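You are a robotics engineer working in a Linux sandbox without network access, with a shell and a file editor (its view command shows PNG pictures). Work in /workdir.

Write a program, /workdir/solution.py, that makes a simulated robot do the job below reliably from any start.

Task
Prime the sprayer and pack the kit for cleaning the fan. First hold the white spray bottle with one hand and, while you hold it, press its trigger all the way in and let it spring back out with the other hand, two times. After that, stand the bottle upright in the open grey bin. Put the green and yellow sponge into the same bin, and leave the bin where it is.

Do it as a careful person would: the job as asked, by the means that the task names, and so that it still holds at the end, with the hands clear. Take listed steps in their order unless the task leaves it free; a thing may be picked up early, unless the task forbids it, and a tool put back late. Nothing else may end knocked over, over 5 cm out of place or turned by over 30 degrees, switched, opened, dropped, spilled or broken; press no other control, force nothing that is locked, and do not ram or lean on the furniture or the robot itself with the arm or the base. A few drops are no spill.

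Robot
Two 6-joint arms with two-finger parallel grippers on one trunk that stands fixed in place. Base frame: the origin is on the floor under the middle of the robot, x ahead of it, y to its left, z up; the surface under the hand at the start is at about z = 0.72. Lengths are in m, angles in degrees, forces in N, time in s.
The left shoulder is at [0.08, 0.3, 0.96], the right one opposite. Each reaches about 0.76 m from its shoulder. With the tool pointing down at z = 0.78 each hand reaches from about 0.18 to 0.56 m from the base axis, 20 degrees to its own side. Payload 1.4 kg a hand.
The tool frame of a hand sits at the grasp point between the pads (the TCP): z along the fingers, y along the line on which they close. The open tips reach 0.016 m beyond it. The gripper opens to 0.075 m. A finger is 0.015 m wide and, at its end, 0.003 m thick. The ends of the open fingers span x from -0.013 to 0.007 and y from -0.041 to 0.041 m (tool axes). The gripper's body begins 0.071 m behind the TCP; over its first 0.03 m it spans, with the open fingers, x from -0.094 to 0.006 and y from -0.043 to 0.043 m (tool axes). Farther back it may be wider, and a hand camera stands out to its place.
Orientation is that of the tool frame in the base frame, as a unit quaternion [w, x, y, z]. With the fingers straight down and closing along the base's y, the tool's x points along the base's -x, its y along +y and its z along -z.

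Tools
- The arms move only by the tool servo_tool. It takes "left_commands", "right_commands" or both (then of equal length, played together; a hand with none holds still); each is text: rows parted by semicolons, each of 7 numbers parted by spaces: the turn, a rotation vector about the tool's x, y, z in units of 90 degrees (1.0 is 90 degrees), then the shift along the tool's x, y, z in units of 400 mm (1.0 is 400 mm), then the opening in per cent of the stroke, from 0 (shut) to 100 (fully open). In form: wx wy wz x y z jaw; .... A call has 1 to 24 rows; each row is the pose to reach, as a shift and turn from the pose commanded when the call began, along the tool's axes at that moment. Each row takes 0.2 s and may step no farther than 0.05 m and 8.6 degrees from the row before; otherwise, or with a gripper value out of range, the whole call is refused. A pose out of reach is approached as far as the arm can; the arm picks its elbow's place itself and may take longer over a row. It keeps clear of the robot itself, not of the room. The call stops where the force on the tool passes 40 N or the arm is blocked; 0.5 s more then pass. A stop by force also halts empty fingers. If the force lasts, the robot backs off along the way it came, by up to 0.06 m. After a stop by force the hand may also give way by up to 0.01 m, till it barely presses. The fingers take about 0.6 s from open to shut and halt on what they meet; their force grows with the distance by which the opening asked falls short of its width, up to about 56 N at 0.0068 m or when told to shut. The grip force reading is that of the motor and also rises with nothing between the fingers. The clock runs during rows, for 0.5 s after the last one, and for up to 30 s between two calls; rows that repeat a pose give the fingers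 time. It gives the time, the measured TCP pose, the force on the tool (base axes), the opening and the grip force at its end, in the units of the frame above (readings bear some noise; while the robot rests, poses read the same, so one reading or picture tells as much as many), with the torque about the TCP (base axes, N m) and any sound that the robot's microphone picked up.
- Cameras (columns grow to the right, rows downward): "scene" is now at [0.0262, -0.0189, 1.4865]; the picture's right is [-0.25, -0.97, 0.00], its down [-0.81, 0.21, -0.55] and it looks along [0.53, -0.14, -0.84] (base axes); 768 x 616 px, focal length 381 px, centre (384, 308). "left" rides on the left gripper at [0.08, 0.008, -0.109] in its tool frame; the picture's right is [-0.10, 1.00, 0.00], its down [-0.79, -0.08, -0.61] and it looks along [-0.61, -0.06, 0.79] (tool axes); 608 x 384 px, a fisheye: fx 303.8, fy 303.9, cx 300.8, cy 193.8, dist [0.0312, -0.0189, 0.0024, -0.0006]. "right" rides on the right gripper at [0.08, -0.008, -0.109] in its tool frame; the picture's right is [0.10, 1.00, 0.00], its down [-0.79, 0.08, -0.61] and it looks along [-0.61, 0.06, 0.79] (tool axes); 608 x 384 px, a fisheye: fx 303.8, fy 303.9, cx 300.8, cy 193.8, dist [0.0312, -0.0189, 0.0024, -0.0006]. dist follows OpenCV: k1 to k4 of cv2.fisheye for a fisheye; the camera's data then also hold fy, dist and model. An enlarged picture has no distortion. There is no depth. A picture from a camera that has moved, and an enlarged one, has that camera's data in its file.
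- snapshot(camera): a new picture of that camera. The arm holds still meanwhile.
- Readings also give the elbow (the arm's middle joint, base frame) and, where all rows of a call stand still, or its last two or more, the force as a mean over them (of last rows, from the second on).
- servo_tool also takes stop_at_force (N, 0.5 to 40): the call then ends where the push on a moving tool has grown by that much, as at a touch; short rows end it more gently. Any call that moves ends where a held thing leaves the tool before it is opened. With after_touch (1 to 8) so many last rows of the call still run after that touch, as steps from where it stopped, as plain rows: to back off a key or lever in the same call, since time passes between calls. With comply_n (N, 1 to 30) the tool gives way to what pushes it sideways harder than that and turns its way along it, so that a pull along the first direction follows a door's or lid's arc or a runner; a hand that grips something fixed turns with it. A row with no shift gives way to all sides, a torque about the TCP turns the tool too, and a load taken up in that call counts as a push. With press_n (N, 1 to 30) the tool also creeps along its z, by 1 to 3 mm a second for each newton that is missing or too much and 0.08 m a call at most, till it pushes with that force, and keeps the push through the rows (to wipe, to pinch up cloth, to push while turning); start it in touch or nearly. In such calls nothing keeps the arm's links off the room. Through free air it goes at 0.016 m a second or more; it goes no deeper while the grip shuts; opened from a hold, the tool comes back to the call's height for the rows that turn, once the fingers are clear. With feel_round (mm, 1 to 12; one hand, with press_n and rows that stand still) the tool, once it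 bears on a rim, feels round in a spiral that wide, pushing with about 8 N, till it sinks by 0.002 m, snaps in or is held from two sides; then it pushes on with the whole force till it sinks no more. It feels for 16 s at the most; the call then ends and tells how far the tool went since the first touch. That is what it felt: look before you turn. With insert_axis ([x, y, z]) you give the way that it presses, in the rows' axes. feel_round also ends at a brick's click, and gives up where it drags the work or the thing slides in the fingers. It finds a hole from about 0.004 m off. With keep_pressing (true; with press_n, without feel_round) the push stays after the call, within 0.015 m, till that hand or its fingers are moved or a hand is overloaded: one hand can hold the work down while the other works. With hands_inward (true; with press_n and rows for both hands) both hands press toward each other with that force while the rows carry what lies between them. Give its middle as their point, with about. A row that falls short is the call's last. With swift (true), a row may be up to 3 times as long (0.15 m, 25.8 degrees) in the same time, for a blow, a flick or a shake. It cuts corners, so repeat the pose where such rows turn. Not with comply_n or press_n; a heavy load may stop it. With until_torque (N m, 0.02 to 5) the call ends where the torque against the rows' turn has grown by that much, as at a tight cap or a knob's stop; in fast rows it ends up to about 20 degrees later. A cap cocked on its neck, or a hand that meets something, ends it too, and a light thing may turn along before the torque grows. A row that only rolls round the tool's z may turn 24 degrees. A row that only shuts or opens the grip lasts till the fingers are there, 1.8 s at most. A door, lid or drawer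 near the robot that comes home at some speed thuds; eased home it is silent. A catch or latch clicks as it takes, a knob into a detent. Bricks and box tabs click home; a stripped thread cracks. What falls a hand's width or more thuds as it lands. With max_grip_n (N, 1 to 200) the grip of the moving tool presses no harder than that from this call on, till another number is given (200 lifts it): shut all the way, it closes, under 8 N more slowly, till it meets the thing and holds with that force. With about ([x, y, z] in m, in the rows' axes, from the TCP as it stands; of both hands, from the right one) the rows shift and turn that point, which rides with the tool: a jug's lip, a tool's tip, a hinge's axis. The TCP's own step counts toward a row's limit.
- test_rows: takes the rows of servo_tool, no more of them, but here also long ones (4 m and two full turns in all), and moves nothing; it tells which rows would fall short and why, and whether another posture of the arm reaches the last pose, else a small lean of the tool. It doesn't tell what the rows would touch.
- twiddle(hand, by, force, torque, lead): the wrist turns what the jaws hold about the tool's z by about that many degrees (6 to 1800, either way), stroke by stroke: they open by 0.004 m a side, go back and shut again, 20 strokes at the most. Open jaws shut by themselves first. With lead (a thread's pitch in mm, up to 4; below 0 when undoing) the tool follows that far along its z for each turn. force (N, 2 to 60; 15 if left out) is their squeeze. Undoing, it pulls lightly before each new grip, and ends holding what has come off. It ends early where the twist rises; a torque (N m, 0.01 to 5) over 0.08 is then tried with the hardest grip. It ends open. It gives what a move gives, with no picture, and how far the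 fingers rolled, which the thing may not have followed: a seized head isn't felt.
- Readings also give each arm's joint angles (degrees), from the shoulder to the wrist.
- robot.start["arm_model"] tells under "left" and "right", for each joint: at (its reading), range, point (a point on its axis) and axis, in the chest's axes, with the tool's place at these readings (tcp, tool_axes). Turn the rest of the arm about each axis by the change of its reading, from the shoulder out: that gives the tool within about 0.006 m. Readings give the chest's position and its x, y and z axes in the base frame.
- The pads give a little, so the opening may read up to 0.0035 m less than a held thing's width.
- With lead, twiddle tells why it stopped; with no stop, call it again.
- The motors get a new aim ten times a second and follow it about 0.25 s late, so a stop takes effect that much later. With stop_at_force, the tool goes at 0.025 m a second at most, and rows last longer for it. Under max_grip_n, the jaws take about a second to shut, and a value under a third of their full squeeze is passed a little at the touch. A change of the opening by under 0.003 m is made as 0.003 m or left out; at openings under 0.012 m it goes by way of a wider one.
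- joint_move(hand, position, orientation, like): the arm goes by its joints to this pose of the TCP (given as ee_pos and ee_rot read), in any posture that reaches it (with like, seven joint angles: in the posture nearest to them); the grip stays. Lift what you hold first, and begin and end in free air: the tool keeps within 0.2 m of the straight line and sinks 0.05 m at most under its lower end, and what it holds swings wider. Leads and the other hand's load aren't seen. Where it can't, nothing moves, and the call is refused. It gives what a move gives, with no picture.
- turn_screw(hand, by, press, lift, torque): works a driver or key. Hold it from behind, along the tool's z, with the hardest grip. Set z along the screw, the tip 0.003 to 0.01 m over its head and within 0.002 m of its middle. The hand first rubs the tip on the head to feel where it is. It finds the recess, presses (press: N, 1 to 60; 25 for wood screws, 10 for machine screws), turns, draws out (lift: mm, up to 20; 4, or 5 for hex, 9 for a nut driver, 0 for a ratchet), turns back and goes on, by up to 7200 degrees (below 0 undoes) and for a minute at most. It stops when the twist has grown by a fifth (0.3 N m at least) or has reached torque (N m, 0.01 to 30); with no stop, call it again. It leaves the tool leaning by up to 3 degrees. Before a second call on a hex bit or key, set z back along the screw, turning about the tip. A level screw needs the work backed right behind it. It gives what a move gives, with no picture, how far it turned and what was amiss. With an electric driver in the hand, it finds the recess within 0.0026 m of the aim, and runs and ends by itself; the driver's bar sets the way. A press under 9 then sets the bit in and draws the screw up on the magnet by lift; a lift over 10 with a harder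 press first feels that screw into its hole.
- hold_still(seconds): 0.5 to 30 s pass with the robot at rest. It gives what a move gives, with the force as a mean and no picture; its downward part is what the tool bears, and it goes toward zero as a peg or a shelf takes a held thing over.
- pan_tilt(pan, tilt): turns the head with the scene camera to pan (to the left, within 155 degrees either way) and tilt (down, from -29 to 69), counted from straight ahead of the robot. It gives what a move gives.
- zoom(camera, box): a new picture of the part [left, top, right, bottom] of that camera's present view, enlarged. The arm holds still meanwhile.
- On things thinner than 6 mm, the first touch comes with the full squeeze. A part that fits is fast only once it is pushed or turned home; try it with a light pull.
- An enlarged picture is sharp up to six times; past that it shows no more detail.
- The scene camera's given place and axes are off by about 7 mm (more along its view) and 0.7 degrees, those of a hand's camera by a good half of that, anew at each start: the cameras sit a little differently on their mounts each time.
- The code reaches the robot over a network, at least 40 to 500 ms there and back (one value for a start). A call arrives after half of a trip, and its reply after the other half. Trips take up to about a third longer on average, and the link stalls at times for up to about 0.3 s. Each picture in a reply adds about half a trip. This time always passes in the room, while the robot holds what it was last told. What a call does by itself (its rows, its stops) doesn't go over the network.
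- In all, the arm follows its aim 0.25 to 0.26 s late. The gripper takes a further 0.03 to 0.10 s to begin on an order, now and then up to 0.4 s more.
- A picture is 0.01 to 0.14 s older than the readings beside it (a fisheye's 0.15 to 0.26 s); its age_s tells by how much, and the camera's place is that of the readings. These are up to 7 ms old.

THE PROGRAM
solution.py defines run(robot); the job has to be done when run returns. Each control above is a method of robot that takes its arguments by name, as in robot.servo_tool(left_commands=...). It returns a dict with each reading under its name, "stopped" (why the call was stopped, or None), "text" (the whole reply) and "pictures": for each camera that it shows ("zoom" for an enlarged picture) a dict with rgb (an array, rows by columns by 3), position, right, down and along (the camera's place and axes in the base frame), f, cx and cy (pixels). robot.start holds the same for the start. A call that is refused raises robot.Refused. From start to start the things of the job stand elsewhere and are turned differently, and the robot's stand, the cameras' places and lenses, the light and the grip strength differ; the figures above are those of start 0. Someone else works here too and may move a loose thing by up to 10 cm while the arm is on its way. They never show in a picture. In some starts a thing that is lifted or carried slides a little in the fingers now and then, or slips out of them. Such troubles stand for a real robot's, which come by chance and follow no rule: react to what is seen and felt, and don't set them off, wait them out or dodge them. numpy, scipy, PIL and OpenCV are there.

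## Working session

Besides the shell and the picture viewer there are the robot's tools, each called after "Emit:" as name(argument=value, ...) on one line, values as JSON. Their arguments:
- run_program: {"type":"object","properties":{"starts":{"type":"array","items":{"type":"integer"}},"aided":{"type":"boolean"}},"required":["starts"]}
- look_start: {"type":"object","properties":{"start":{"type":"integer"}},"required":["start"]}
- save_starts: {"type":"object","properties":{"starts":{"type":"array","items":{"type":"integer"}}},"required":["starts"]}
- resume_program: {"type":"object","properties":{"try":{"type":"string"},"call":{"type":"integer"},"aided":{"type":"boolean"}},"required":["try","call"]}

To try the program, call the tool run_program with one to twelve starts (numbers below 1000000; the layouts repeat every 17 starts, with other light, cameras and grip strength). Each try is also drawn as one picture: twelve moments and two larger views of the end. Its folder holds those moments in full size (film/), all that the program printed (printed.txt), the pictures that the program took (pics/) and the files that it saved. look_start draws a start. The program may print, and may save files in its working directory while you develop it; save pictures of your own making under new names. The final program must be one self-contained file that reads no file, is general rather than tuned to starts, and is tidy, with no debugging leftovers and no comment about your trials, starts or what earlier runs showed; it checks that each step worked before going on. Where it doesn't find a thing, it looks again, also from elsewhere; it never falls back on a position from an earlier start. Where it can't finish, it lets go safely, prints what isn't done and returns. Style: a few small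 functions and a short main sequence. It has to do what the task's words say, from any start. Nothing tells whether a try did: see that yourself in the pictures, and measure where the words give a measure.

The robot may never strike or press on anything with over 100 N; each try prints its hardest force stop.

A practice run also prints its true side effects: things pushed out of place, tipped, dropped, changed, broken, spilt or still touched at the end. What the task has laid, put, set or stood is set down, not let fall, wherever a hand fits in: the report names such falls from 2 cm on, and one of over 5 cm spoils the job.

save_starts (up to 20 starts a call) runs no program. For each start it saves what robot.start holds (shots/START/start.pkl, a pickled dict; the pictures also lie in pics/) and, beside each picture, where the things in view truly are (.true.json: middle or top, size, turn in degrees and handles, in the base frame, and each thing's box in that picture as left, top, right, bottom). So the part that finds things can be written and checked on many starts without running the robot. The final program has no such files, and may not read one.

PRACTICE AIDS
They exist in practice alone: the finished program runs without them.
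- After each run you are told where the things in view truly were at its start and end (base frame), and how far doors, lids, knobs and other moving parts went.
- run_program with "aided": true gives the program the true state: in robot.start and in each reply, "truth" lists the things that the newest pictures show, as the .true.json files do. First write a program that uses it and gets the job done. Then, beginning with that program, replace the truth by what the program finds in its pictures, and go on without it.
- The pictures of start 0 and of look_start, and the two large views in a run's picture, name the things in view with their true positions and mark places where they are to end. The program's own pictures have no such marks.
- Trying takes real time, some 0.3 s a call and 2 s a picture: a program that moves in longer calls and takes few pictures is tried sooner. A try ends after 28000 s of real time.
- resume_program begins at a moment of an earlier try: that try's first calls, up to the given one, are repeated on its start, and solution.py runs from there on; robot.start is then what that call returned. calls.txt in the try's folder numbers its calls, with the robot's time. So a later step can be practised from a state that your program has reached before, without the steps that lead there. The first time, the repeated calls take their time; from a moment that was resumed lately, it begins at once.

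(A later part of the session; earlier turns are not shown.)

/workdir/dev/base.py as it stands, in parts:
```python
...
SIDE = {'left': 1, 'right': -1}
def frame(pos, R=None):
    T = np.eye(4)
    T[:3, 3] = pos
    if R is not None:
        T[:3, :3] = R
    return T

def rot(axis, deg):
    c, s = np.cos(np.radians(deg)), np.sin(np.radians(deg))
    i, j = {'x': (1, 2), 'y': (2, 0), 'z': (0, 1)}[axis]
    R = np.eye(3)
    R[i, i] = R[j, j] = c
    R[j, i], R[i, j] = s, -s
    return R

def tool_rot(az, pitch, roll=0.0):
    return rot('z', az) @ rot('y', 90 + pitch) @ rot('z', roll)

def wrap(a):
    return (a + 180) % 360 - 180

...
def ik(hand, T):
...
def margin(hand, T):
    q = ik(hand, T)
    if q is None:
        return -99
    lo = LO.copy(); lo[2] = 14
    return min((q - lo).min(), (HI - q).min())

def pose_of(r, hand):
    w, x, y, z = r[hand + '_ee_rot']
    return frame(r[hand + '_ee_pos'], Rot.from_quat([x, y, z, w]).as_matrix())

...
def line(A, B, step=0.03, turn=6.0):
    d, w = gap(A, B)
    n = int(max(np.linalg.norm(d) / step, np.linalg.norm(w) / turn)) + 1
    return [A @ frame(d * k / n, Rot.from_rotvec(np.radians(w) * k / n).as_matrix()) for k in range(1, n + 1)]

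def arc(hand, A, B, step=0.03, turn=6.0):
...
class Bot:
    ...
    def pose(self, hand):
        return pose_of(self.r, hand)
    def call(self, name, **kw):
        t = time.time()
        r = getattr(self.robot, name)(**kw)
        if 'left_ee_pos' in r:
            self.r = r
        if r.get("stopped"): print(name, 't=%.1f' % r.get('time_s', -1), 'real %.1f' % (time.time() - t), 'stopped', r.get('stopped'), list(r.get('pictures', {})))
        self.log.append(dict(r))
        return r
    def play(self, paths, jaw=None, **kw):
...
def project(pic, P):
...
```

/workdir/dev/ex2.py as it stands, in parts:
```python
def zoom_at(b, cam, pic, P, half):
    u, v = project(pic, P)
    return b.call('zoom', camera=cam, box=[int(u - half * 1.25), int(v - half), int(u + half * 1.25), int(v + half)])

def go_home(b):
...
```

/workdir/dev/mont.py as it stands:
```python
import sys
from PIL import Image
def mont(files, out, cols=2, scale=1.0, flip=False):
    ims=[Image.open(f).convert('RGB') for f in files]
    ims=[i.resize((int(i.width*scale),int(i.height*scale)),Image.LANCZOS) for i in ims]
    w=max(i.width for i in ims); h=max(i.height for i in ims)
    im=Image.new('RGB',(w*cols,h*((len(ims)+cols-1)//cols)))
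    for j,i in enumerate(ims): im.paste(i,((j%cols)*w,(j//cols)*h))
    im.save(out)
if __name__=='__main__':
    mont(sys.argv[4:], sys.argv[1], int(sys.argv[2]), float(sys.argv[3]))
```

Emit:
run_program(starts=[0,1,3,4,5,7,8,9,10,11,12,13], aided=true)

```text
start 0: the program ran to its end; ended at 8 s after 7 calls; force stops 0; side effects: none; picture: runs/005_start0/film.png
truly, at the start (base frame, m): spray bottle middle [0.621, 0.105, 0.855], turned 15.0 degrees; spray bottle trigger middle [0.585, 0.096, 0.945], turned to -0.0 degrees (shut 0.0, open 20.0); parts bin middle [0.549, -0.34, 0.784], turned -90.0 degrees; sponge middle [0.431, -0.112, 0.736]; speed knob middle [0.726, -0.05, 0.737], turned -50.0 degrees
truly, at the end (base frame, m): spray bottle middle [0.621, 0.105, 0.855], turned 15.0 degrees; spray bottle trigger middle [0.585, 0.096, 0.945], turned to -0.0 degrees (shut 0.0, open 20.0); parts bin middle [0.549, -0.34, 0.784], turned -90.0 degrees; sponge middle [0.431, -0.112, 0.736]
truly, parts that move: spray bottle trigger turns from 0 (shut) to 20 (open) degrees: -0 at the start, -0 to -0 on the way, -0 at the end
    left at [0.2401 0.4782 1.1011] err [-0.0004 -0.0013 -0.0016] [ 0.3 -0.1  0.4] F [1.2, 0.3, 3.9] w 0.075 0.1
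    right at [ 0.2396 -0.4787  1.1008] err [-0.0001  0.0006 -0.0014] [-0.  -0.  -0.2] F [1.1, 1.6, 3.6] w 0.075 0.1

start 1: the program ran to its end; ended at 8 s after 7 calls; force stops 0; side effects: none; picture: runs/005_start1/film.png
truly, at the start (base frame, m): spray bottle middle [0.55, 0.149, 0.855], turned 161.0 degrees; spray bottle trigger middle [0.585, 0.137, 0.945], turned to -0.0 degrees (shut 0.0, open 20.0); parts bin middle [0.549, -0.29, 0.784], turned -90.0 degrees; sponge middle [0.524, -0.109, 0.736]
truly, at the end (base frame, m): spray bottle middle [0.55, 0.149, 0.855], turned 161.0 degrees; spray bottle trigger middle [0.585, 0.137, 0.945], turned to -0.0 degrees (shut 0.0, open 20.0); parts bin middle [0.549, -0.29, 0.784], turned -90.0 degrees; sponge middle [0.524, -0.109, 0.736]
truly, parts that move: spray bottle trigger turns from 0 (shut) to 20 (open) degrees: -0 at the start, -0 to -0 on the way, -0 at the end
    left at [0.2393 0.4791 1.1009] err [-0.0002 -0.0001 -0.0014] [-0.5  0.2  0.1] F [2.0, -1.0, 2.6] w 0.075 0.1
    right at [ 0.2392 -0.4796  1.1019] err [-0.0012 -0.0003 -0.0017] [ 0.2  0.  -0.1] F [3.0, 1.7, 4.6] w 0.075 0.2

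start 3: the program ran to its end; ended at 8 s after 7 calls; force stops 0; side effects: none; picture: runs/005_start3/film.png
truly, at the start (base frame, m): spray bottle middle [0.57, 0.006, 0.855], turned -83.0 degrees; spray bottle trigger middle [0.565, 0.043, 0.945], turned to -0.0 degrees (shut 0.0, open 20.0); parts bin middle [0.549, -0.34, 0.784], turned -90.0 degrees; sponge middle [0.471, -0.113, 0.736]; speed knob middle [0.726, -0.05, 0.737], turned -50.0 degrees
truly, at the end (base frame, m): spray bottle middle [0.57, 0.006, 0.855], turned -83.0 degrees; spray bottle trigger middle [0.565, 0.043, 0.945], turned to -0.0 degrees (shut 0.0, open 20.0); parts bin middle [0.549, -0.34, 0.784], turned -90.0 degrees; sponge middle [0.471, -0.113, 0.736]
truly, parts that move: spray bottle trigger turns from 0 (shut) to 20 (open) degrees: -0 at the start, -0 to -0 on the way, -0 at the end
    left at [0.2415 0.479  1.1009] err [-0.001  -0.0018 -0.0001] [0.3 0.2 0.3] F [1.3, 0.2, 3.1] w 0.075 0.1
    right at [ 0.2395 -0.48    1.1021] err [-0.0016 -0.0004 -0.0014] [-0.2  0.3 -0.2] F [1.4, 2.2, 0.9] w 0.075 0.0

start 4: the program ran to its end; ended at 8 s after 7 calls; force stops 0; side effects: none; picture: runs/005_start4/film.png
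truly, at the start (base frame, m): spray bottle middle [0.463, 0.221, 0.855], turned 86.0 degrees; spray bottle trigger middle [0.46, 0.184, 0.945], turned to -0.0 degrees (shut 0.0, open 20.0); parts bin middle [0.449, -0.24, 0.784], turned -90.0 degrees; sponge middle [0.361, 0.074, 0.736]; swing cord toggle middle [0.711, -0.2, 0.725], turned -98.0 degrees; cross-head screwdriver middle [0.775, -0.144, 0.733], turned 93.0 degrees; mains cord middle [0.75, -0.179, 0.732]; pivot nut middle [0.65, 0.121, 0.723], turned -70.0 degrees; pivot bolt middle [0.633, 0.089, 0.725], turned -93.0 degrees; speed knob middle [0.626, 0.05, 0.737], turned -50.0 degrees
truly, at the end (base frame, m): spray bottle middle [0.463, 0.221, 0.855], turned 86.0 degrees; spray bottle trigger middle [0.46, 0.184, 0.945], turned to -0.0 degrees (shut 0.0, open 20.0); parts bin middle [0.449, -0.24, 0.784], turned -90.0 degrees; sponge middle [0.361, 0.074, 0.736]
truly, parts that move: spray bottle trigger turns from 0 (shut) to 20 (open) degrees: -0 at the start, -0 to -0 on the way, -0 at the end
    left at [0.2413 0.4778 1.101 ] err [-0.0005 -0.0025 -0.0011] [0.3 0.3 0.4] F [3.8, -1.4, 3.0] w 0.075 0.0
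    right at [ 0.2401 -0.4783  1.101 ] err [-0.0003  0.0013 -0.0015] [-0.7  0.4 -0.6] F [1.6, 0.8, 2.9] w 0.075 0.0

start 5: the program ran to its end; ended at 8 s after 7 calls; force stops 0; side effects: none; picture: runs/005_start5/film.png
truly, at the start (base frame, m): spray bottle middle [0.567, 0.289, 0.855], turned 27.0 degrees; spray bottle trigger middle [0.534, 0.272, 0.945], turned to -0.0 degrees (shut 0.0, open 20.0); parts bin middle [0.599, -0.19, 0.784], turned -90.0 degrees; sponge middle [0.502, 0.03, 0.736]; pivot bolt middle [0.783, 0.139, 0.725], turned -93.0 degrees
truly, at the end (base frame, m): spray bottle middle [0.567, 0.289, 0.855], turned 27.0 degrees; spray bottle trigger middle [0.534, 0.272, 0.945], turned to -0.0 degrees (shut 0.0, open 20.0); parts bin middle [0.599, -0.19, 0.784], turned -90.0 degrees; sponge middle [0.502, 0.03, 0.736]
truly, parts that move: spray bottle trigger turns from 0 (shut) to 20 (open) degrees: -0 at the start, -0 to -0 on the way, -0 at the end
    left at [0.2415 0.4786 1.1027] err [-0.0024 -0.0021 -0.0013] [0.3 0.1 0.3] F [0.6, 0.7, 3.9] w 0.075 0.0
    right at [ 0.2377 -0.4802  1.1002] err [ 0.0006 -0.0018 -0.0014] [-0.   0.4 -0. ] F [2.7, 1.5, 1.4] w 0.075 0.1

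start 7: the program ran to its end; ended at 9 s after 7 calls; force stops 0; side effects: none; picture: runs/005_start7/film.png
truly, at the start (base frame, m): spray bottle middle [0.547, 0.263, 0.855], turned 46.0 degrees; spray bottle trigger middle [0.522, 0.237, 0.945], turned to -0.0 degrees (shut 0.0, open 20.0); parts bin middle [0.549, -0.14, 0.784], turned -90.0 degrees; sponge middle [0.545, 0.121, 0.736]; pivot bolt middle [0.733, 0.189, 0.725], turned -93.0 degrees; speed knob middle [0.726, 0.15, 0.737], turned -50.0 degrees
truly, at the end (base frame, m): spray bottle middle [0.547, 0.263, 0.855], turned 46.0 degrees; spray bottle trigger middle [0.522, 0.237, 0.945], turned to -0.0 degrees (shut 0.0, open 20.0); parts bin middle [0.549, -0.14, 0.784], turned -90.0 degrees; sponge middle [0.545, 0.121, 0.736]
truly, parts that move: spray bottle trigger turns from 0 (shut) to 20 (open) degrees: -0 at the start, -0 to -0 on the way, -0 at the end
    left at [0.2391 0.4784 1.1015] err [-0.0004 -0.0005 -0.0023] [0.1 0.  0.1] F [2.2, -0.3, 4.5] w 0.075 0.2
    right at [ 0.24   -0.4796  1.1018] err [-0.0014  0.0003 -0.0011] [0.5 0.5 0. ] F [2.4, 1.9, 2.9] w 0.075 0.0

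start 8: the program ran to its end; ended at 10 s after 7 calls; force stops 0; side effects: none; picture: runs/005_start8/film.png
truly, at the start (base frame, m): spray bottle middle [0.511, 0.343, 0.855], turned 68.0 degrees; spray bottle trigger middle [0.497, 0.309, 0.945], turned to -0.0 degrees (shut 0.0, open 20.0); parts bin middle [0.449, -0.19, 0.784], turned -90.0 degrees; sponge middle [0.352, 0.034, 0.736]; swing cord toggle middle [0.711, -0.15, 0.725], turned -98.0 degrees; pivot bolt middle [0.633, 0.139, 0.725], turned -93.0 degrees; pivot nut middle [0.65, 0.171, 0.723], turned -70.0 degrees; speed knob middle [0.626, 0.1, 0.737], turned -50.0 degrees; cross-head screwdriver middle [0.775, -0.094, 0.733], turned 93.0 degrees; mains cord middle [0.75, -0.129, 0.732]
truly, at the end (base frame, m): spray bottle middle [0.511, 0.343, 0.855], turned 68.0 degrees; spray bottle trigger middle [0.497, 0.309, 0.945], turned to -0.0 degrees (shut 0.0, open 20.0); parts bin middle [0.449, -0.19, 0.784], turned -90.0 degrees; sponge middle [0.352, 0.034, 0.736]
truly, parts that move: spray bottle trigger turns from 0 (shut) to 20 (open) degrees: -0 at the start, -0 to -0 on the way, -0 at the end
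    left at [0.2395 0.4794 1.1003] err [ 0.0001 -0.0001 -0.0008] [-0.2  0.3  0.1] F [2.0, 0.7, 4.6] w 0.075 0.0
    right at [ 0.2384 -0.4792  1.1018] err [-0.0007 -0.0006 -0.0024] [ 0.4  0.  -0. ] F [1.3, 0.5, 4.4] w 0.075 0.1

start 9: the program ran to its end; ended at 10 s after 7 calls; force stops 0; side effects: none; picture: runs/005_start9/film.png
truly, at the start (base frame, m): spray bottle middle [0.382, 0.317, 0.855], turned -71.0 degrees; spray bottle trigger middle [0.37, 0.352, 0.945], turned to -0.0 degrees (shut 0.0, open 20.0); parts bin middle [0.449, -0.14, 0.784], turned -90.0 degrees; sponge middle [0.37, 0.018, 0.736]; pivot nut middle [0.65, 0.221, 0.723], turned -70.0 degrees; pivot bolt middle [0.633, 0.189, 0.725], turned -93.0 degrees; speed knob middle [0.626, 0.15, 0.737], turned -50.0 degrees; front guard middle [0.843, 0.229, 0.93], turned 18.0 degrees; fan rotor middle [0.865, 0.228, 0.899], turned to 0.0 degrees (shut 0.0, open 360.0); cross-head screwdriver middle [0.775, -0.044, 0.733], turned 93.0 degrees
truly, at the end (base frame, m): spray bottle middle [0.382, 0.317, 0.855], turned -71.0 degrees; spray bottle trigger middle [0.37, 0.352, 0.945], turned to -0.0 degrees (shut 0.0, open 20.0); parts bin middle [0.449, -0.14, 0.784], turned -90.0 degrees; sponge middle [0.37, 0.018, 0.736]
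truly, parts that move: spray bottle trigger turns from 0 (shut) to 20 (open) degrees: -0 at the start, -0 to -0 on the way, -0 at the end; fan rotor turns from 0 (shut) to 360 (open) degrees: 0 at the start, 0 to 0 on the way, 0 at the end
    left at [0.2403 0.4795 1.1007] err [-0.0005 -0.0006 -0.0005] [-0.1  0.1 -0. ] F [-0.6, 1.2, 3.4] w 0.0749 0.2
    right at [ 0.2406 -0.4778  1.1018] err [-0.001   0.002  -0.0019] [-0.3  0.1 -0.3] F [2.2, 1.1, 2.7] w 0.0749 0.0

start 10: the program ran to its end; ended at 8 s after 7 calls; force stops 0; side effects: none; picture: runs/005_start10/film.png
truly, at the start (base frame, m): spray bottle middle [0.49, 0.332, 0.855], turned 47.0 degrees; spray bottle trigger middle [0.465, 0.305, 0.945], turned to -0.0 degrees (shut 0.0, open 20.0); parts bin middle [0.549, -0.19, 0.784], turned -90.0 degrees; sponge middle [0.491, 0.002, 0.736]
truly, at the end (base frame, m): spray bottle middle [0.49, 0.332, 0.855], turned 47.0 degrees; spray bottle trigger middle [0.465, 0.305, 0.945], turned to -0.0 degrees (shut 0.0, open 20.0); parts bin middle [0.549, -0.19, 0.784], turned -90.0 degrees; sponge middle [0.491, 0.002, 0.736]
truly, parts that move: spray bottle trigger turns from 0 (shut) to 20 (open) degrees: -0 at the start, -0 to -0 on the way, -0 at the end
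    left at [0.2404 0.4782 1.0999] err [ 0.0006 -0.0016 -0.0008] [0.3 0.1 0.2] F [0.3, -0.3, 4.6] w 0.075 0.1
    right at [ 0.2393 -0.4808  1.0983] err [ 0.0014 -0.0011  0.0009] [ 0.1  0.2 -0.1] F [3.0, 0.7, 4.2] w 0.075 0.1

start 11: the program ran to its end; ended at 8 s after 7 calls; force stops 0; side effects: none; picture: runs/005_start11/film.png
truly, at the start (base frame, m): spray bottle middle [0.59, 0.284, 0.855], turned 135.0 degrees; spray bottle trigger middle [0.616, 0.259, 0.945], turned to -0.0 degrees (shut 0.0, open 20.0); parts bin middle [0.499, -0.24, 0.784], turned -90.0 degrees; sponge middle [0.457, -0.015, 0.736]; pivot nut middle [0.7, 0.121, 0.723], turned -70.0 degrees; pivot bolt middle [0.683, 0.089, 0.725], turned -93.0 degrees; speed knob middle [0.676, 0.05, 0.737], turned -50.0 degrees; swing cord toggle middle [0.761, -0.2, 0.725], turned -98.0 degrees; cross-head screwdriver middle [0.825, -0.144, 0.733], turned 93.0 degrees; mains cord middle [0.8, -0.179, 0.732]
truly, at the end (base frame, m): spray bottle middle [0.59, 0.284, 0.855], turned 135.0 degrees; spray bottle trigger middle [0.616, 0.259, 0.945], turned to -0.0 degrees (shut 0.0, open 20.0); parts bin middle [0.499, -0.24, 0.784], turned -90.0 degrees; sponge middle [0.457, -0.015, 0.736]
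truly, parts that move: spray bottle trigger turns from 0 (shut) to 20 (open) degrees: -0 at the start, -0 to -0 on the way, -0 at the end
    left at [0.2398 0.4777 1.1012] err [-0.0002 -0.0015 -0.0021] [0.2 0.3 0.3] F [-0.1, 2.4, 3.5] w 0.0749 0.2
    right at [ 0.2401 -0.4787  1.1011] err [-0.0005  0.001  -0.0013] [ 0.3  0.5 -0. ] F [0.9, 0.3, 1.7] w 0.0749 0.2

start 12: the program ran to its end; ended at 8 s after 7 calls; force stops 0; side effects: none; picture: runs/005_start12/film.png
truly, at the start (base frame, m): spray bottle middle [0.489, 0.132, 0.855], turned -107.0 degrees; spray bottle trigger middle [0.499, 0.168, 0.945], turned to -0.0 degrees (shut 0.0, open 20.0); parts bin middle [0.499, -0.24, 0.784], turned -90.0 degrees; sponge middle [0.42, -0.036, 0.736]; pivot nut middle [0.7, 0.121, 0.723], turned -70.0 degrees; pivot bolt middle [0.683, 0.089, 0.725], turned -93.0 degrees; speed knob middle [0.676, 0.05, 0.737], turned -50.0 degrees; cross-head screwdriver middle [0.825, -0.144, 0.733], turned 93.0 degrees; mains cord middle [0.8, -0.179, 0.732]
truly, at the end (base frame, m): spray bottle middle [0.489, 0.132, 0.855], turned -107.0 degrees; spray bottle trigger middle [0.499, 0.168, 0.945], turned to -0.0 degrees (shut 0.0, open 20.0); parts bin middle [0.499, -0.24, 0.784], turned -90.0 degrees; sponge middle [0.42, -0.036, 0.736]
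truly, parts that move: spray bottle trigger turns from 0 (shut) to 20 (open) degrees: -0 at the start, -0 to -0 on the way, -0 at the end
    left at [0.2407 0.4783 1.0997] err [ 0.0006 -0.0017 -0.0005] [0.4 0.2 0.6] F [1.3, -0.3, 3.3] w 0.0749 0.1
    right at [ 0.242  -0.4787  1.1022] err [-0.0022  0.0023 -0.0007] [-0.2  0.2 -0.4] F [2.7, 1.1, 3.7] w 0.0749 0.1

start 13: the program ran to its end; ended at 12 s after 7 calls; force stops 0; side effects: none; picture: runs/005_start13/film.png
truly, at the start (base frame, m): spray bottle middle [0.412, 0.256, 0.855], turned 132.0 degrees; spray bottle trigger middle [0.436, 0.229, 0.945], turned to -0.0 degrees (shut 0.0, open 20.0); parts bin middle [0.449, -0.29, 0.784], turned -90.0 degrees; sponge middle [0.334, -0.118, 0.736]; pivot nut middle [0.65, 0.071, 0.723], turned -70.0 degrees; pivot bolt middle [0.633, 0.039, 0.725], turned -93.0 degrees; speed knob middle [0.626, 0.0, 0.737], turned -50.0 degrees; swing cord toggle middle [0.711, -0.25, 0.725], turned -98.0 degrees; cross-head screwdriver middle [0.775, -0.194, 0.733], turned 93.0 degrees; mains cord middle [0.75, -0.229, 0.732]; front guard middle [0.843, 0.079, 0.93], turned 18.0 degrees; fan rotor middle [0.865, 0.078, 0.899], turned to 0.0 degrees (shut 0.0, open 360.0)
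truly, at the end (base frame, m): spray bottle middle [0.412, 0.256, 0.855], turned 132.0 degrees; spray bottle trigger middle [0.436, 0.229, 0.945], turned to -0.0 degrees (shut 0.0, open 20.0); parts bin middle [0.449, -0.29, 0.784], turned -90.0 degrees; sponge middle [0.334, -0.118, 0.736]
truly, parts that move: spray bottle trigger turns from 0 (shut) to 20 (open) degrees: -0 at the start, -0 to -0 on the way, -0 at the end; fan rotor turns from 0 (shut) to 360 (open) degrees: 0 at the start, 0 to 0 on the way, 0 at the end
    left at [0.2408 0.4798 1.1016] err [-0.0016 -0.0007 -0.0004] [0.4 0.2 0.5] F [0.2, 0.4, 3.1] w 0.0749 0.1
    right at [ 0.2411 -0.4791  1.1016] err [-0.0015  0.0014 -0.0007] [-0.3  0.4 -0.5] F [1.7, 0.7, 2.6] w 0.0749 0.0
```

```bash
cd /workdir; python3 - <<'EOF'
s=open('/workdir/dev/ex2.py').read()
s=s[:s.index('def run')]
open('/workdir/dev/base.py','a').write(s)
EOF
cat > dev/ex3.py <<'EOF'

def run(robot):
    b = Bot(robot)
    go_home(b)
    b.call('pan_tilt', pan=0, tilt=45)
    pic = b.call('snapshot', camera='scene')['pictures']['scene']
    P = np.array([0.33, 0.0, 1.17])
    v = P - pic['position']; el = np.degrees(np.arctan2(-v[2], v[0]))
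    for roll, jaw in ((el, 100), (el - 90, 100), (el - 90, 0)):
        T = frame(P, tool_rot(-85, 0, roll))
        print(ik('left', T), T[:3, :3].T @ v)
        b.play({'left': arc('left', b.pose('left'), T)}, jaw=jaw)
        b.call('hold_still', seconds=0.6)
        zoom_at(b, 'scene', pic, P + [0, 0.07, 0], 110)
    b.call('snapshot', camera='left')
    T = frame([0.43, 0.25, 0.9], tool_rot(0, 60))
    b.play({'left': arc('left', b.pose('left'), T)}, jaw=0)
    b.play({'left': line(b.pose('left'), frame([0.43, 0.25, 0.75], tool_rot(0, 60)))})
    for k in range(8):
        A = b.pose('left')
        b.play({'left': line(A, frame(A[:3, 3] - [0, 0, 0.006], A[:3, :3]), 0.004) })
    pickle.dump(b.log, open('log.pkl', 'wb'))
EOF
cat dev/base.py dev/ex3.py > solution.py; python3 -c "
from solution import *
for roll in (47,-43): print(ik('left',frame([0.33,0,1.17],tool_rot(-85,0,roll))), tool_rot(-85,0,roll).T@[0.3,0,-0.32])"
```

```text
[-31.5387 -18.5194 124.6252 -16.1059 -53.4613  47.    ] [ 0.4368 -0.0302  0.0261]
[-24.7742  -6.7694 115.0734 -18.304  -60.2258 -43.    ] [0.0302 0.4368 0.0261]
```

Emit:
run_program(starts=[3], aided=true)

```text
start 3: the program ran to its end; ended at 36 s after 25 calls; force stops 1, the hardest at 43 N; side effects: none; picture: runs/006_start3/film.png
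truly, at the start (base frame, m): spray bottle middle [0.57, 0.006, 0.855], turned -83.0 degrees; spray bottle trigger middle [0.565, 0.043, 0.945], turned to -0.0 degrees (shut 0.0, open 20.0); parts bin middle [0.549, -0.34, 0.784], turned -90.0 degrees; sponge middle [0.471, -0.113, 0.736]; speed knob middle [0.726, -0.05, 0.737], turned -50.0 degrees
truly, at the end (base frame, m): spray bottle middle [0.57, 0.006, 0.855], turned -83.0 degrees; spray bottle trigger middle [0.565, 0.043, 0.945], turned to -0.0 degrees (shut 0.0, open 20.0); parts bin middle [0.549, -0.34, 0.784], turned -90.0 degrees; sponge middle [0.471, -0.113, 0.736]; pivot bolt middle [0.733, -0.011, 0.725], turned -93.0 degrees; speed knob middle [0.726, -0.05, 0.737], turned -50.0 degrees
truly, parts that move: spray bottle trigger turns from 0 (shut) to 20 (open) degrees: -0 at the start, -0 to -0 on the way, -0 at the end
    left at [0.2401 0.4792 1.101 ] err [-0.0006 -0.0006 -0.0009] [0.2 0.2 0.2] F [1.6, -0.7, 2.2] w 0.075 0.1
    right at [ 0.2401 -0.4802  1.1015] err [-0.0014 -0.0001 -0.0006] [-0.3  0.2 -0.2] F [1.6, 0.8, 2.5] w 0.075 0.0
[-31.6782 -18.7069 125.0203 -16.3134 -53.3218  49.0817] [ 0.4358 -0.0633  0.0251]
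    left at [0.3318 0.002  1.1678] err [ 0.0029 -0.0004 -0.0018] [-0.2  0.8 -0.5] F [-0.7, 1.6, -0.7] w 0.075 0.0
[-24.8822  -7.0152 115.0447 -18.0295 -60.1178 -40.9183] [0.0633 0.4358 0.0251]
    left at [ 0.3294 -0.0015  1.1674] err [0.0024 0.0012 0.0014] [0.2 0.3 0.5] F [-2.8, 1.6, -3.9] w 0.075 0.1
[-24.8822  -7.0152 115.0447 -18.0295 -60.1178 -40.9183] [0.0633 0.4358 0.0251]
    left at [ 0.33   -0.0001  1.169 ] err [0.0008 0.0006 0.0001] [ 0.1  0.2 -0.3] F [-3.1, 0.8, -0.9] w 0.0 44.4
    left at [0.4358 0.2461 0.9075] err [-0.0088 -0.0039 -0.0036] [ 0.8 -1.6 -0.5] F [-0.1, -0.6, 1.7] w 0.0 44.1
    left at [0.4267 0.2534 0.7488] err [ 0.0035  0.0034 -0.0006] [-0.3  0.5  0.1] F [-0.3, -1.1, 2.4] w 0.0 44.5
    left at [0.4254 0.2537 0.7427] err [ 0.0012  0.0003 -0.0006] [-0.1  0.   0. ] F [-2.0, -0.1, 3.6] w 0.0 44.3
    left at [0.4259 0.2536 0.7379] err [-0.001  -0.0001 -0.0008] [ 0.1 -0.1 -0. ] F [-0.7, -1.5, 2.3] w 0.0 43.9
    left at [0.4256 0.2538 0.737 ] err [-0.0023  0.0002 -0.0046] [ 0. -0. -0.] F [-3.8, -0.1, 8.1] w 0.0 44.2
    left at [0.4256 0.2538 0.7365] err [-0.0027  0.     -0.0048] [-0.1 -0.   0. ] F [-5.1, -0.6, 15.1] w 0.0 43.9
    left at [0.4257 0.2534 0.7362] err [-0.0029 -0.0004 -0.0049] [-0.  0.  0.] F [-8.8, 0.6, 21.3] w 0.0 44.3
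    left at [0.4257 0.2535 0.7357] err [-0.0027  0.0001 -0.0048] [-0.  0.  0.] F [-12.0, 0.4, 28.0] w 0.0 44.0
    left at [0.4253 0.2539 0.7345] err [-0.002   0.0004 -0.0044] [0.  0.1 0. ] F [-15.2, 1.4, 34.7] w 0.0 44.4
servo_tool t=36.0 real 0.4 stopped stopped in row 2 (left hand): the force on the tool passed its limit at 43 N (the readings are from after the stop); the commanded pose is now the measured one []
    left at [0.4234 0.2555 0.7374] err [-0.0027  0.0017 -0.0087] [-0.6  0.6  0. ] F [-2.0, 0.3, 4.9] w 0.0 0.1
```

```bash
cd /workdir; cat > dev/t1.py <<'EOF'
import sys; sys.path.insert(0,'dev')
from base import *
L=pickle.load(open('runs/006_start3/log.pkl','rb'))
out=[]; last=None
for r in L:
    if 'left_ee_pos' in r: last=r
    if 'zoom' in r.get('pictures',{}):
        pic=r['pictures']['zoom']; T=pose_of(last,'left')
        # rectify onto the tool's plane that faces the camera
        v=T[:3,:3].T@(T[:3,3]-pic['position'])
        a,b_=np.meshgrid(np.arange(-0.26,0.04,0.0004),np.arange(-0.13,0.12,0.0004))
        if abs(v[1])>abs(v[0]): P=np.stack([b_,0*a-0.0*np.sign(v[1]),a],-1)
        else: P=np.stack([0*a,b_,a],-1)
        uv=project(pic,P@T[:3,:3].T+T[:3,3]).astype(np.float32)
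        im=cv2.remap(pic['rgb'],uv[...,0],uv[...,1],cv2.INTER_CUBIC)
        im=(255*(im/255.)**0.6).astype(np.uint8)
        for z in np.arange(-0.26,0.04,0.02):
            x=int((z+0.26)/0.0004); im[::4,x]=(255,0,0) if abs(z)>1e-6 else (0,255,0); cv2.putText(im,'%d'%round(z*1000),(x,10),0,0.35,(255,255,0))
        for z in np.arange(-0.12,0.12,0.02):
            y=int((z+0.13)/0.0004); im[y,::4]=(255,0,0) if abs(z)>1e-6 else (0,255,0); cv2.putText(im,'%d'%round(z*1000),(0,y),0,0.35,(255,255,0))
        out.append(im); print(v)
l=[r for r in L if 'left' in r.get('pictures',{})][0]['pictures']['left']['rgb']
z=np.zeros_like(out[0]); z[:384,:608]=l
cv2.imwrite('tmp/a.png',np.vstack([np.hstack(out[:2]),np.hstack([out[2],z])])[...,::-1])
EOF
python3 dev/t1.py
```

```text
[ 0.4386 -0.0607  0.0289]
[0.0696 0.4365 0.0249]
[0.0608 0.4369 0.0246]
```

View /workdir/tmp/a.png

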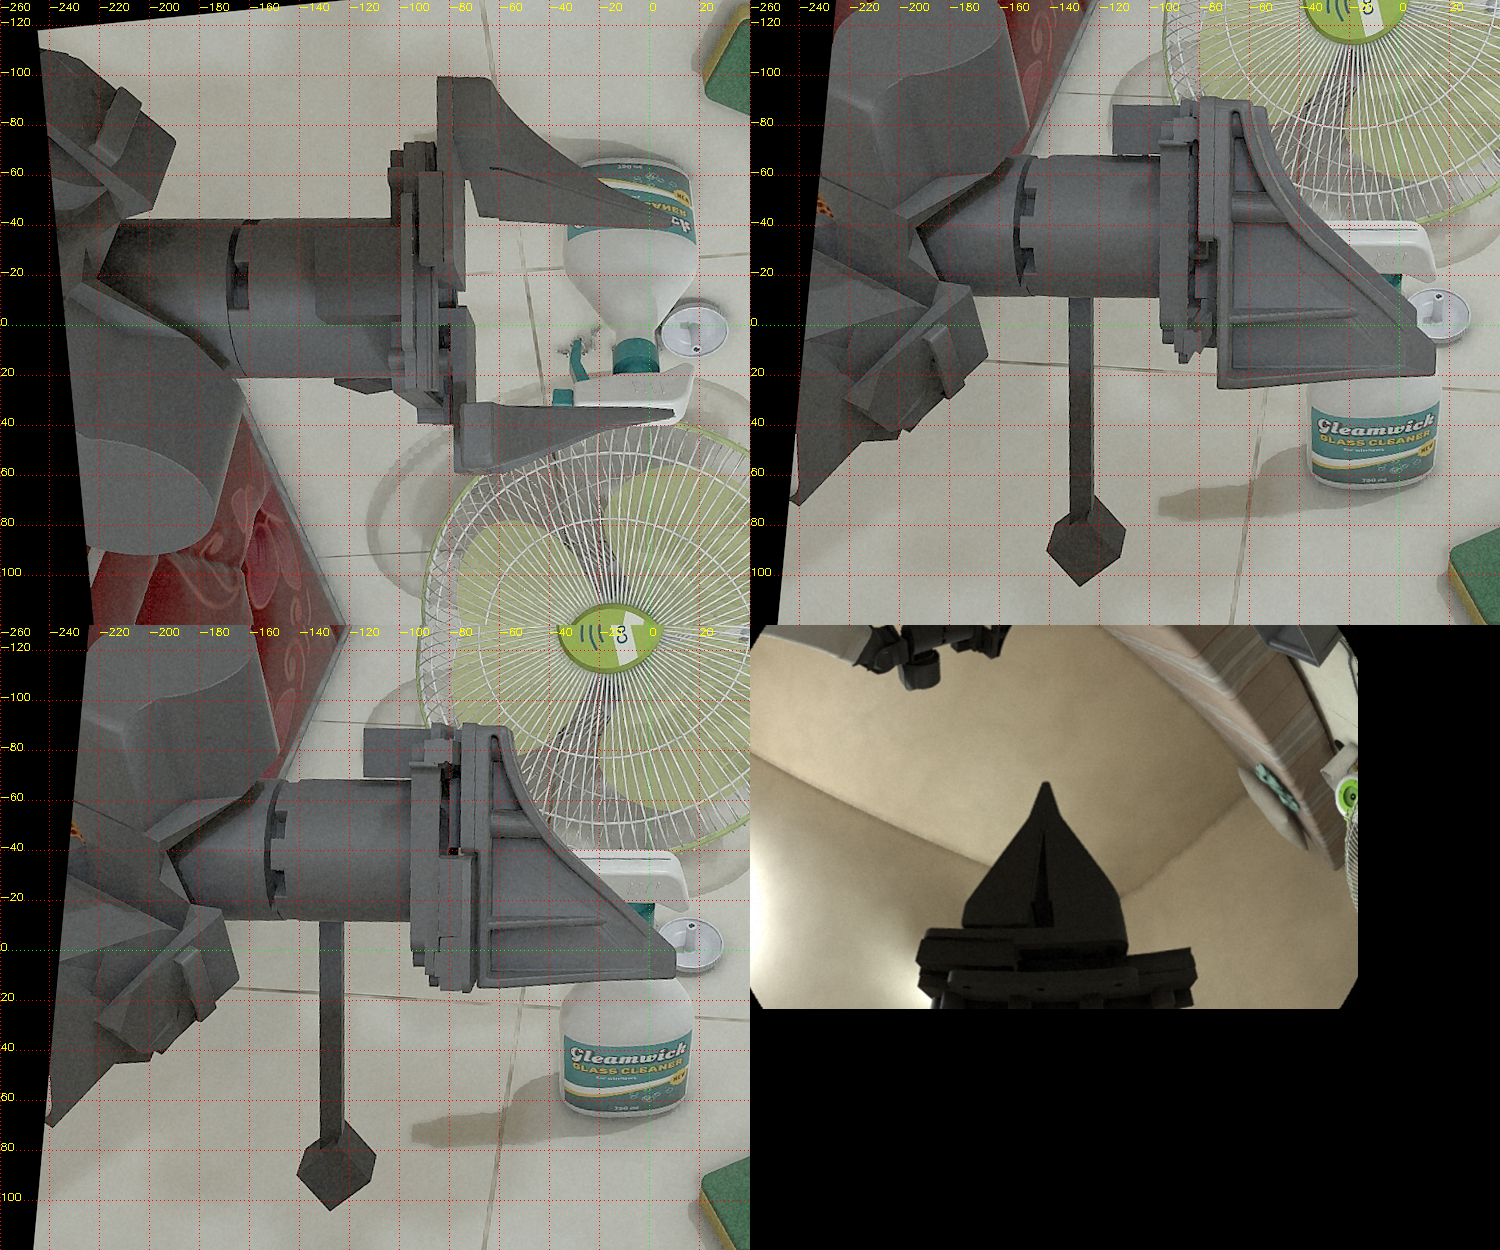

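```bash
cd /workdir; cat > dev/t2.py <<'EOF'
import sys; sys.path.insert(0,'dev')
from base import *
def rect(pic,T,x0,x1,z0,z1,res,y=0.0):
    a,b_=np.meshgrid(np.arange(x0,x1,res),np.arange(z1,z0,-res))
    P=np.stack([a,0*a+y,b_],-1)
    uv=project(pic,P@T[:3,:3].T+T[:3,3]).astype(np.float32)
    im=cv2.remap(pic['rgb'],uv[...,0],uv[...,1],cv2.INTER_CUBIC)
    im=(255*(im/255.)**0.8).astype(np.uint8)
    for z in np.arange(x0,x1-1e-6,0.01):
        x=int(round((z-x0)/res)); im[::5,x]=(255,0,0); cv2.putText(im,'%d'%round(z*1000),(x,10),0,0.35,(255,255,0))
    for z in np.arange(z1,z0+1e-6,-0.01):
        y=int(round((z1-z)/res)); im[y,::5]=(255,0,0); cv2.putText(im,'%d'%round(z*1000),(0,y),0,0.35,(255,255,0))
    return im
L=pickle.load(open('runs/003_start3/log.pkl','rb'))
Z=[r['pictures']['zoom'] for r in L if 'zoom' in r.get('pictures',{})]
T=frame([0.57,0.006,0.72],rot('z',97))
a=rect(Z[0],T,-0.07,0.07,0.15,0.30,0.0002); b=rect(Z[2],T,-0.07,0.07,0.15,0.30,0.0002)
cv2.imwrite('tmp/a.png',np.hstack([a,b])[...,::-1])
EOF
python3 dev/t2.py; python3 dev/mont.py tmp/b.png 4 0.5 runs/005_start{0,1,4,5,7,8,9,10,11,12,13}/pics/005_zoom.png runs/004_start6/pics/005_zoom.png; ls runs/005_start0/pics
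```

```text
000_left.json
000_left.png
000_right.json
000_right.png
000_scene.json
000_scene.png
005_scene.json
005_scene.png
006_zoom.json
006_zoom.png
007_zoom.json
007_zoom.png
008_zoom.json
008_zoom.pngTraceback (most recent call last):
  File "/workdir/dev/mont.py", line 11, in <module>
    mont(sys.argv[4:], sys.argv[1], int(sys.argv[2]), float(sys.argv[3]))
    ~~~~^^^^^^^^^^^^^^^^^^^^^^^^^^^^^^^^^^^^^^^^^^^^^^^^^^^^^^^^^^^^^^^^^
  File "/workdir/dev/mont.py", line 4, in mont
    ims=[Image.open(f).convert('RGB') for f in files]
         ~~~~~~~~~~^^^
    fp = builtins.open(filename, "rb")
FileNotFoundError: [Errno 2] No such file or directory: 'runs/005_start0/pics/005_zoom.png'
```

View /workdir/tmp/a.png

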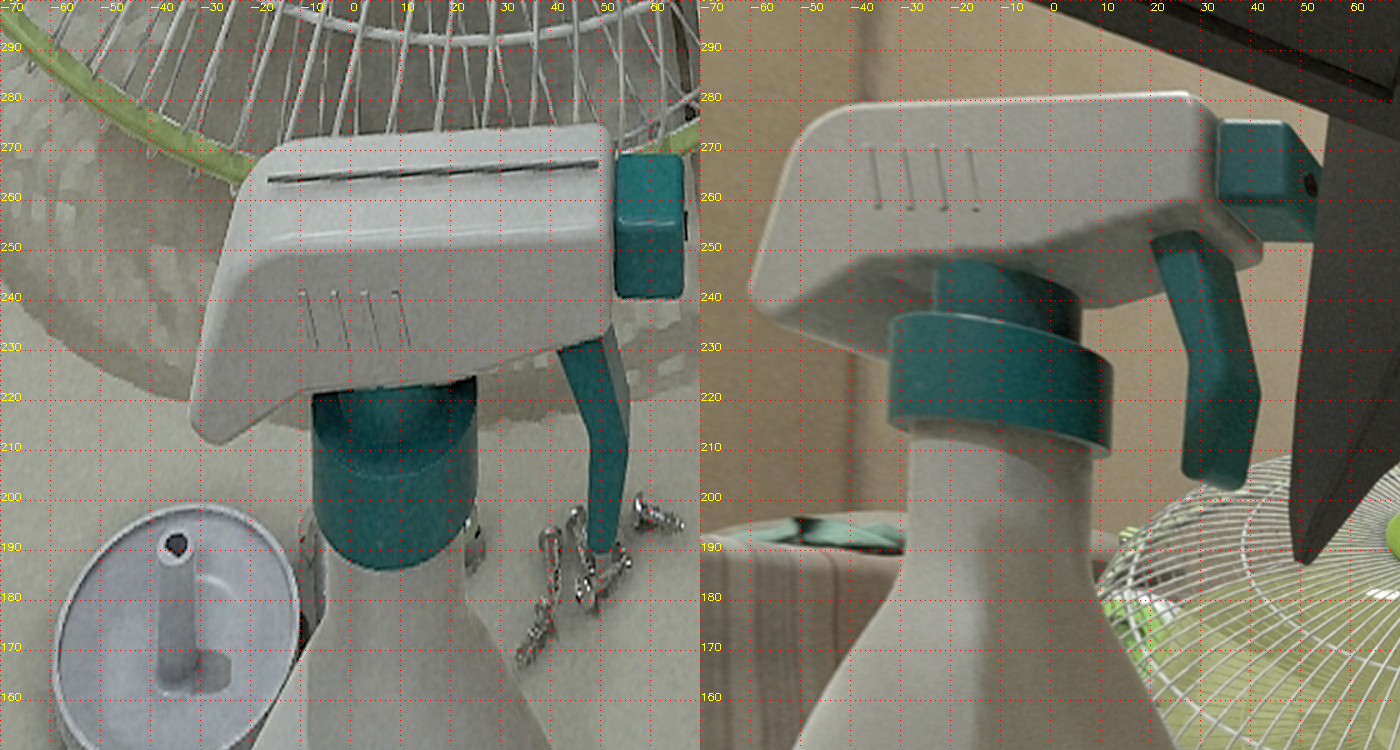

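View /workdir/tmp/b.png

```text
The path /workdir/tmp/b.png does not exist. Please provide a valid path.
```

```bash
cd /workdir; cat > dev/t3.py <<'EOF'
import sys; sys.path.insert(0,'dev')
from base import *
import json
def feas(hand,x,y,n,zs=(0.975,1.0)):
    out=[]
    for fl in (0,180):
        for p in range(20,101,5):
            R=tool_rot(n+fl,p)
            Ts=[frame([x,y,z],R) for z in zs]+[frame(np.array([x,y,zs[0]])-0.06*R[:,2],R)]
            out.append((min(margin(hand,T) for T in Ts),fl,p))
    return out
for i in range(17):
    t={a['name']:a for a in json.load(open(f'shots/{i}/pics/000_scene.true.json'))['things']}['spray bottle']
    x,y,_=t['centre']; n=wrap(t['yaw']+180)
    s=''
    for h in SIDE:
        f=feas(h,x,y,n)
        for fl in (0,180):
            ok=[p for m,a,p in f if a==fl and m>4]
            s+=' | %s %s %s'%(h[0],'back' if fl==0 else 'front',(min(ok),max(ok)) if ok else '-')
    print(i,x,y,n,s)
for y in (0.45,0.35,0.25,0.15,0.05,-0.05):
    print(y,[sum(max(max(feas(h,x,y,n))[0] for h in SIDE)>4 for n in range(0,180,10)) for x in (0.3,0.35,0.4,0.45,0.5,0.55,0.6,0.65,0.7)])
EOF
python3 dev/t3.py; python3 dev/mont.py tmp/b.png 4 0.5 runs/005_start{0,1,4,5,7,8,9,10,11,12,13}/pics/006_zoom.png runs/004_start6/pics/005_zoom.png; ls runs/004_start6/pics
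```

```text
0 0.621 0.105 -165.0  | l back - | l front (20, 40) | r back - | r front (20, 20)
1 0.55 0.149 -19.0  | l back (20, 65) | l front - | r back - | r front -
2 0.37 0.361 -80.0  | l back - | l front - | r back - | r front -
3 0.57 0.006 97.0  | l back - | l front (20, 30) | r back - | r front -
4 0.463 0.221 -94.0  | l back - | l front - | r back - | r front (20, 25)
5 0.567 0.289 -153.0  | l back - | l front (20, 60) | r back - | r front -
6 0.323 0.23 -166.0  | l back - | l front (20, 80) | r back - | r front (20, 30)
7 0.547 0.263 -134.0  | l back - | l front (20, 60) | r back - | r front -
8 0.511 0.343 -112.0  | l back - | l front (20, 55) | r back - | r front -
9 0.382 0.317 109.0  | l back - | l front - | r back - | r front -
10 0.49 0.332 -133.0  | l back - | l front (20, 70) | r back - | r front -
11 0.59 0.284 -45.0  | l back (20, 55) | l front - | r back - | r front -
12 0.489 0.132 73.0  | l back - | l front - | r back (20, 40) | r front -
13 0.412 0.256 -48.0  | l back (20, 75) | l front - | r back - | r front -
14 0.464 0.108 -134.0  | l back - | l front - | r back - | r front (20, 50)
15 0.47 0.154 -172.0  | l back - | l front (20, 70) | r back - | r front (20, 35)
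16 0.534 0.121 46.0  | l back (20, 25) | l front - | r back (20, 40) | r front -
0.45 [np.int64(14), np.int64(14), np.int64(14), np.int64(14), np.int64(13), np.int64(14), np.int64(13), np.int64(12), np.int64(9)]
0.35 [np.int64(15), np.int64(15), np.int64(15), np.int64(14), np.int64(14), np.int64(14), np.int64(14), np.int64(12), np.int64(10)]
0.25 [np.int64(18), np.int64(18), np.int64(18), np.int64(17), np.int64(15), np.int64(14), np.int64(14), np.int64(12), np.int64(10)]
0.15 [np.int64(18), np.int64(18), np.int64(18), np.int64(18), np.int64(18), np.int64(17), np.int64(15), np.int64(12), np.int64(9)]
0.05 [np.int64(18), np.int64(18), np.int64(18), np.int64(18), np.int64(18), np.int64(18), np.int64(17), np.int64(14), np.int64(7)]
-0.05 [np.int64(18), np.int64(18), np.int64(18), np.int64(18), np.int64(18), np.int64(18), np.int64(17), np.int64(14), np.int64(7)]
000_left.json
000_left.png
000_right.json
000_right.png
000_scene.json
000_scene.png
005_scene.json
005_scene.png
006_zoom.json
006_zoom.png
007_zoom.json
007_zoom.png
008_zoom.json
008_zoom.pngTraceback (most recent call last):
  File "/workdir/dev/mont.py", line 11, in <module>
    mont(sys.argv[4:], sys.argv[1], int(sys.argv[2]), float(sys.argv[3]))
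    ~~~~^^^^^^^^^^^^^^^^^^^^^^^^^^^^^^^^^^^^^^^^^^^^^^^^^^^^^^^^^^^^^^^^^
  File "/workdir/dev/mont.py", line 4, in mont
    ims=[Image.open(f).convert('RGB') for f in files]
         ~~~~~~~~~~^^^
    fp = builtins.open(filename, "rb")
FileNotFoundError: [Errno 2] No such file or directory: 'runs/004_start6/pics/005_zoom.png'
```

```bash
cd /workdir; python3 - <<'EOF'
from PIL import Image
ids=[0,1,4,5,7,8,9,10,11,12,13,3]
im=Image.new('RGB',(6*240,2*330+2*240))
for j,i in enumerate(ids):
    im.paste(Image.open(f'runs/005_start{i}/pics/006_zoom.png').crop((184,30,584,580)).resize((240,330),Image.LANCZOS),((j%6)*240,(j//6)*330))
    im.paste(Image.open(f'runs/005_start{i}/pics/007_zoom.png').crop((104,28,664,588)).resize((240,240),Image.LANCZOS),((j%6)*240,660+(j//6)*240))
im.save('tmp/a.png')
EOF
```

```text
(no output)
```

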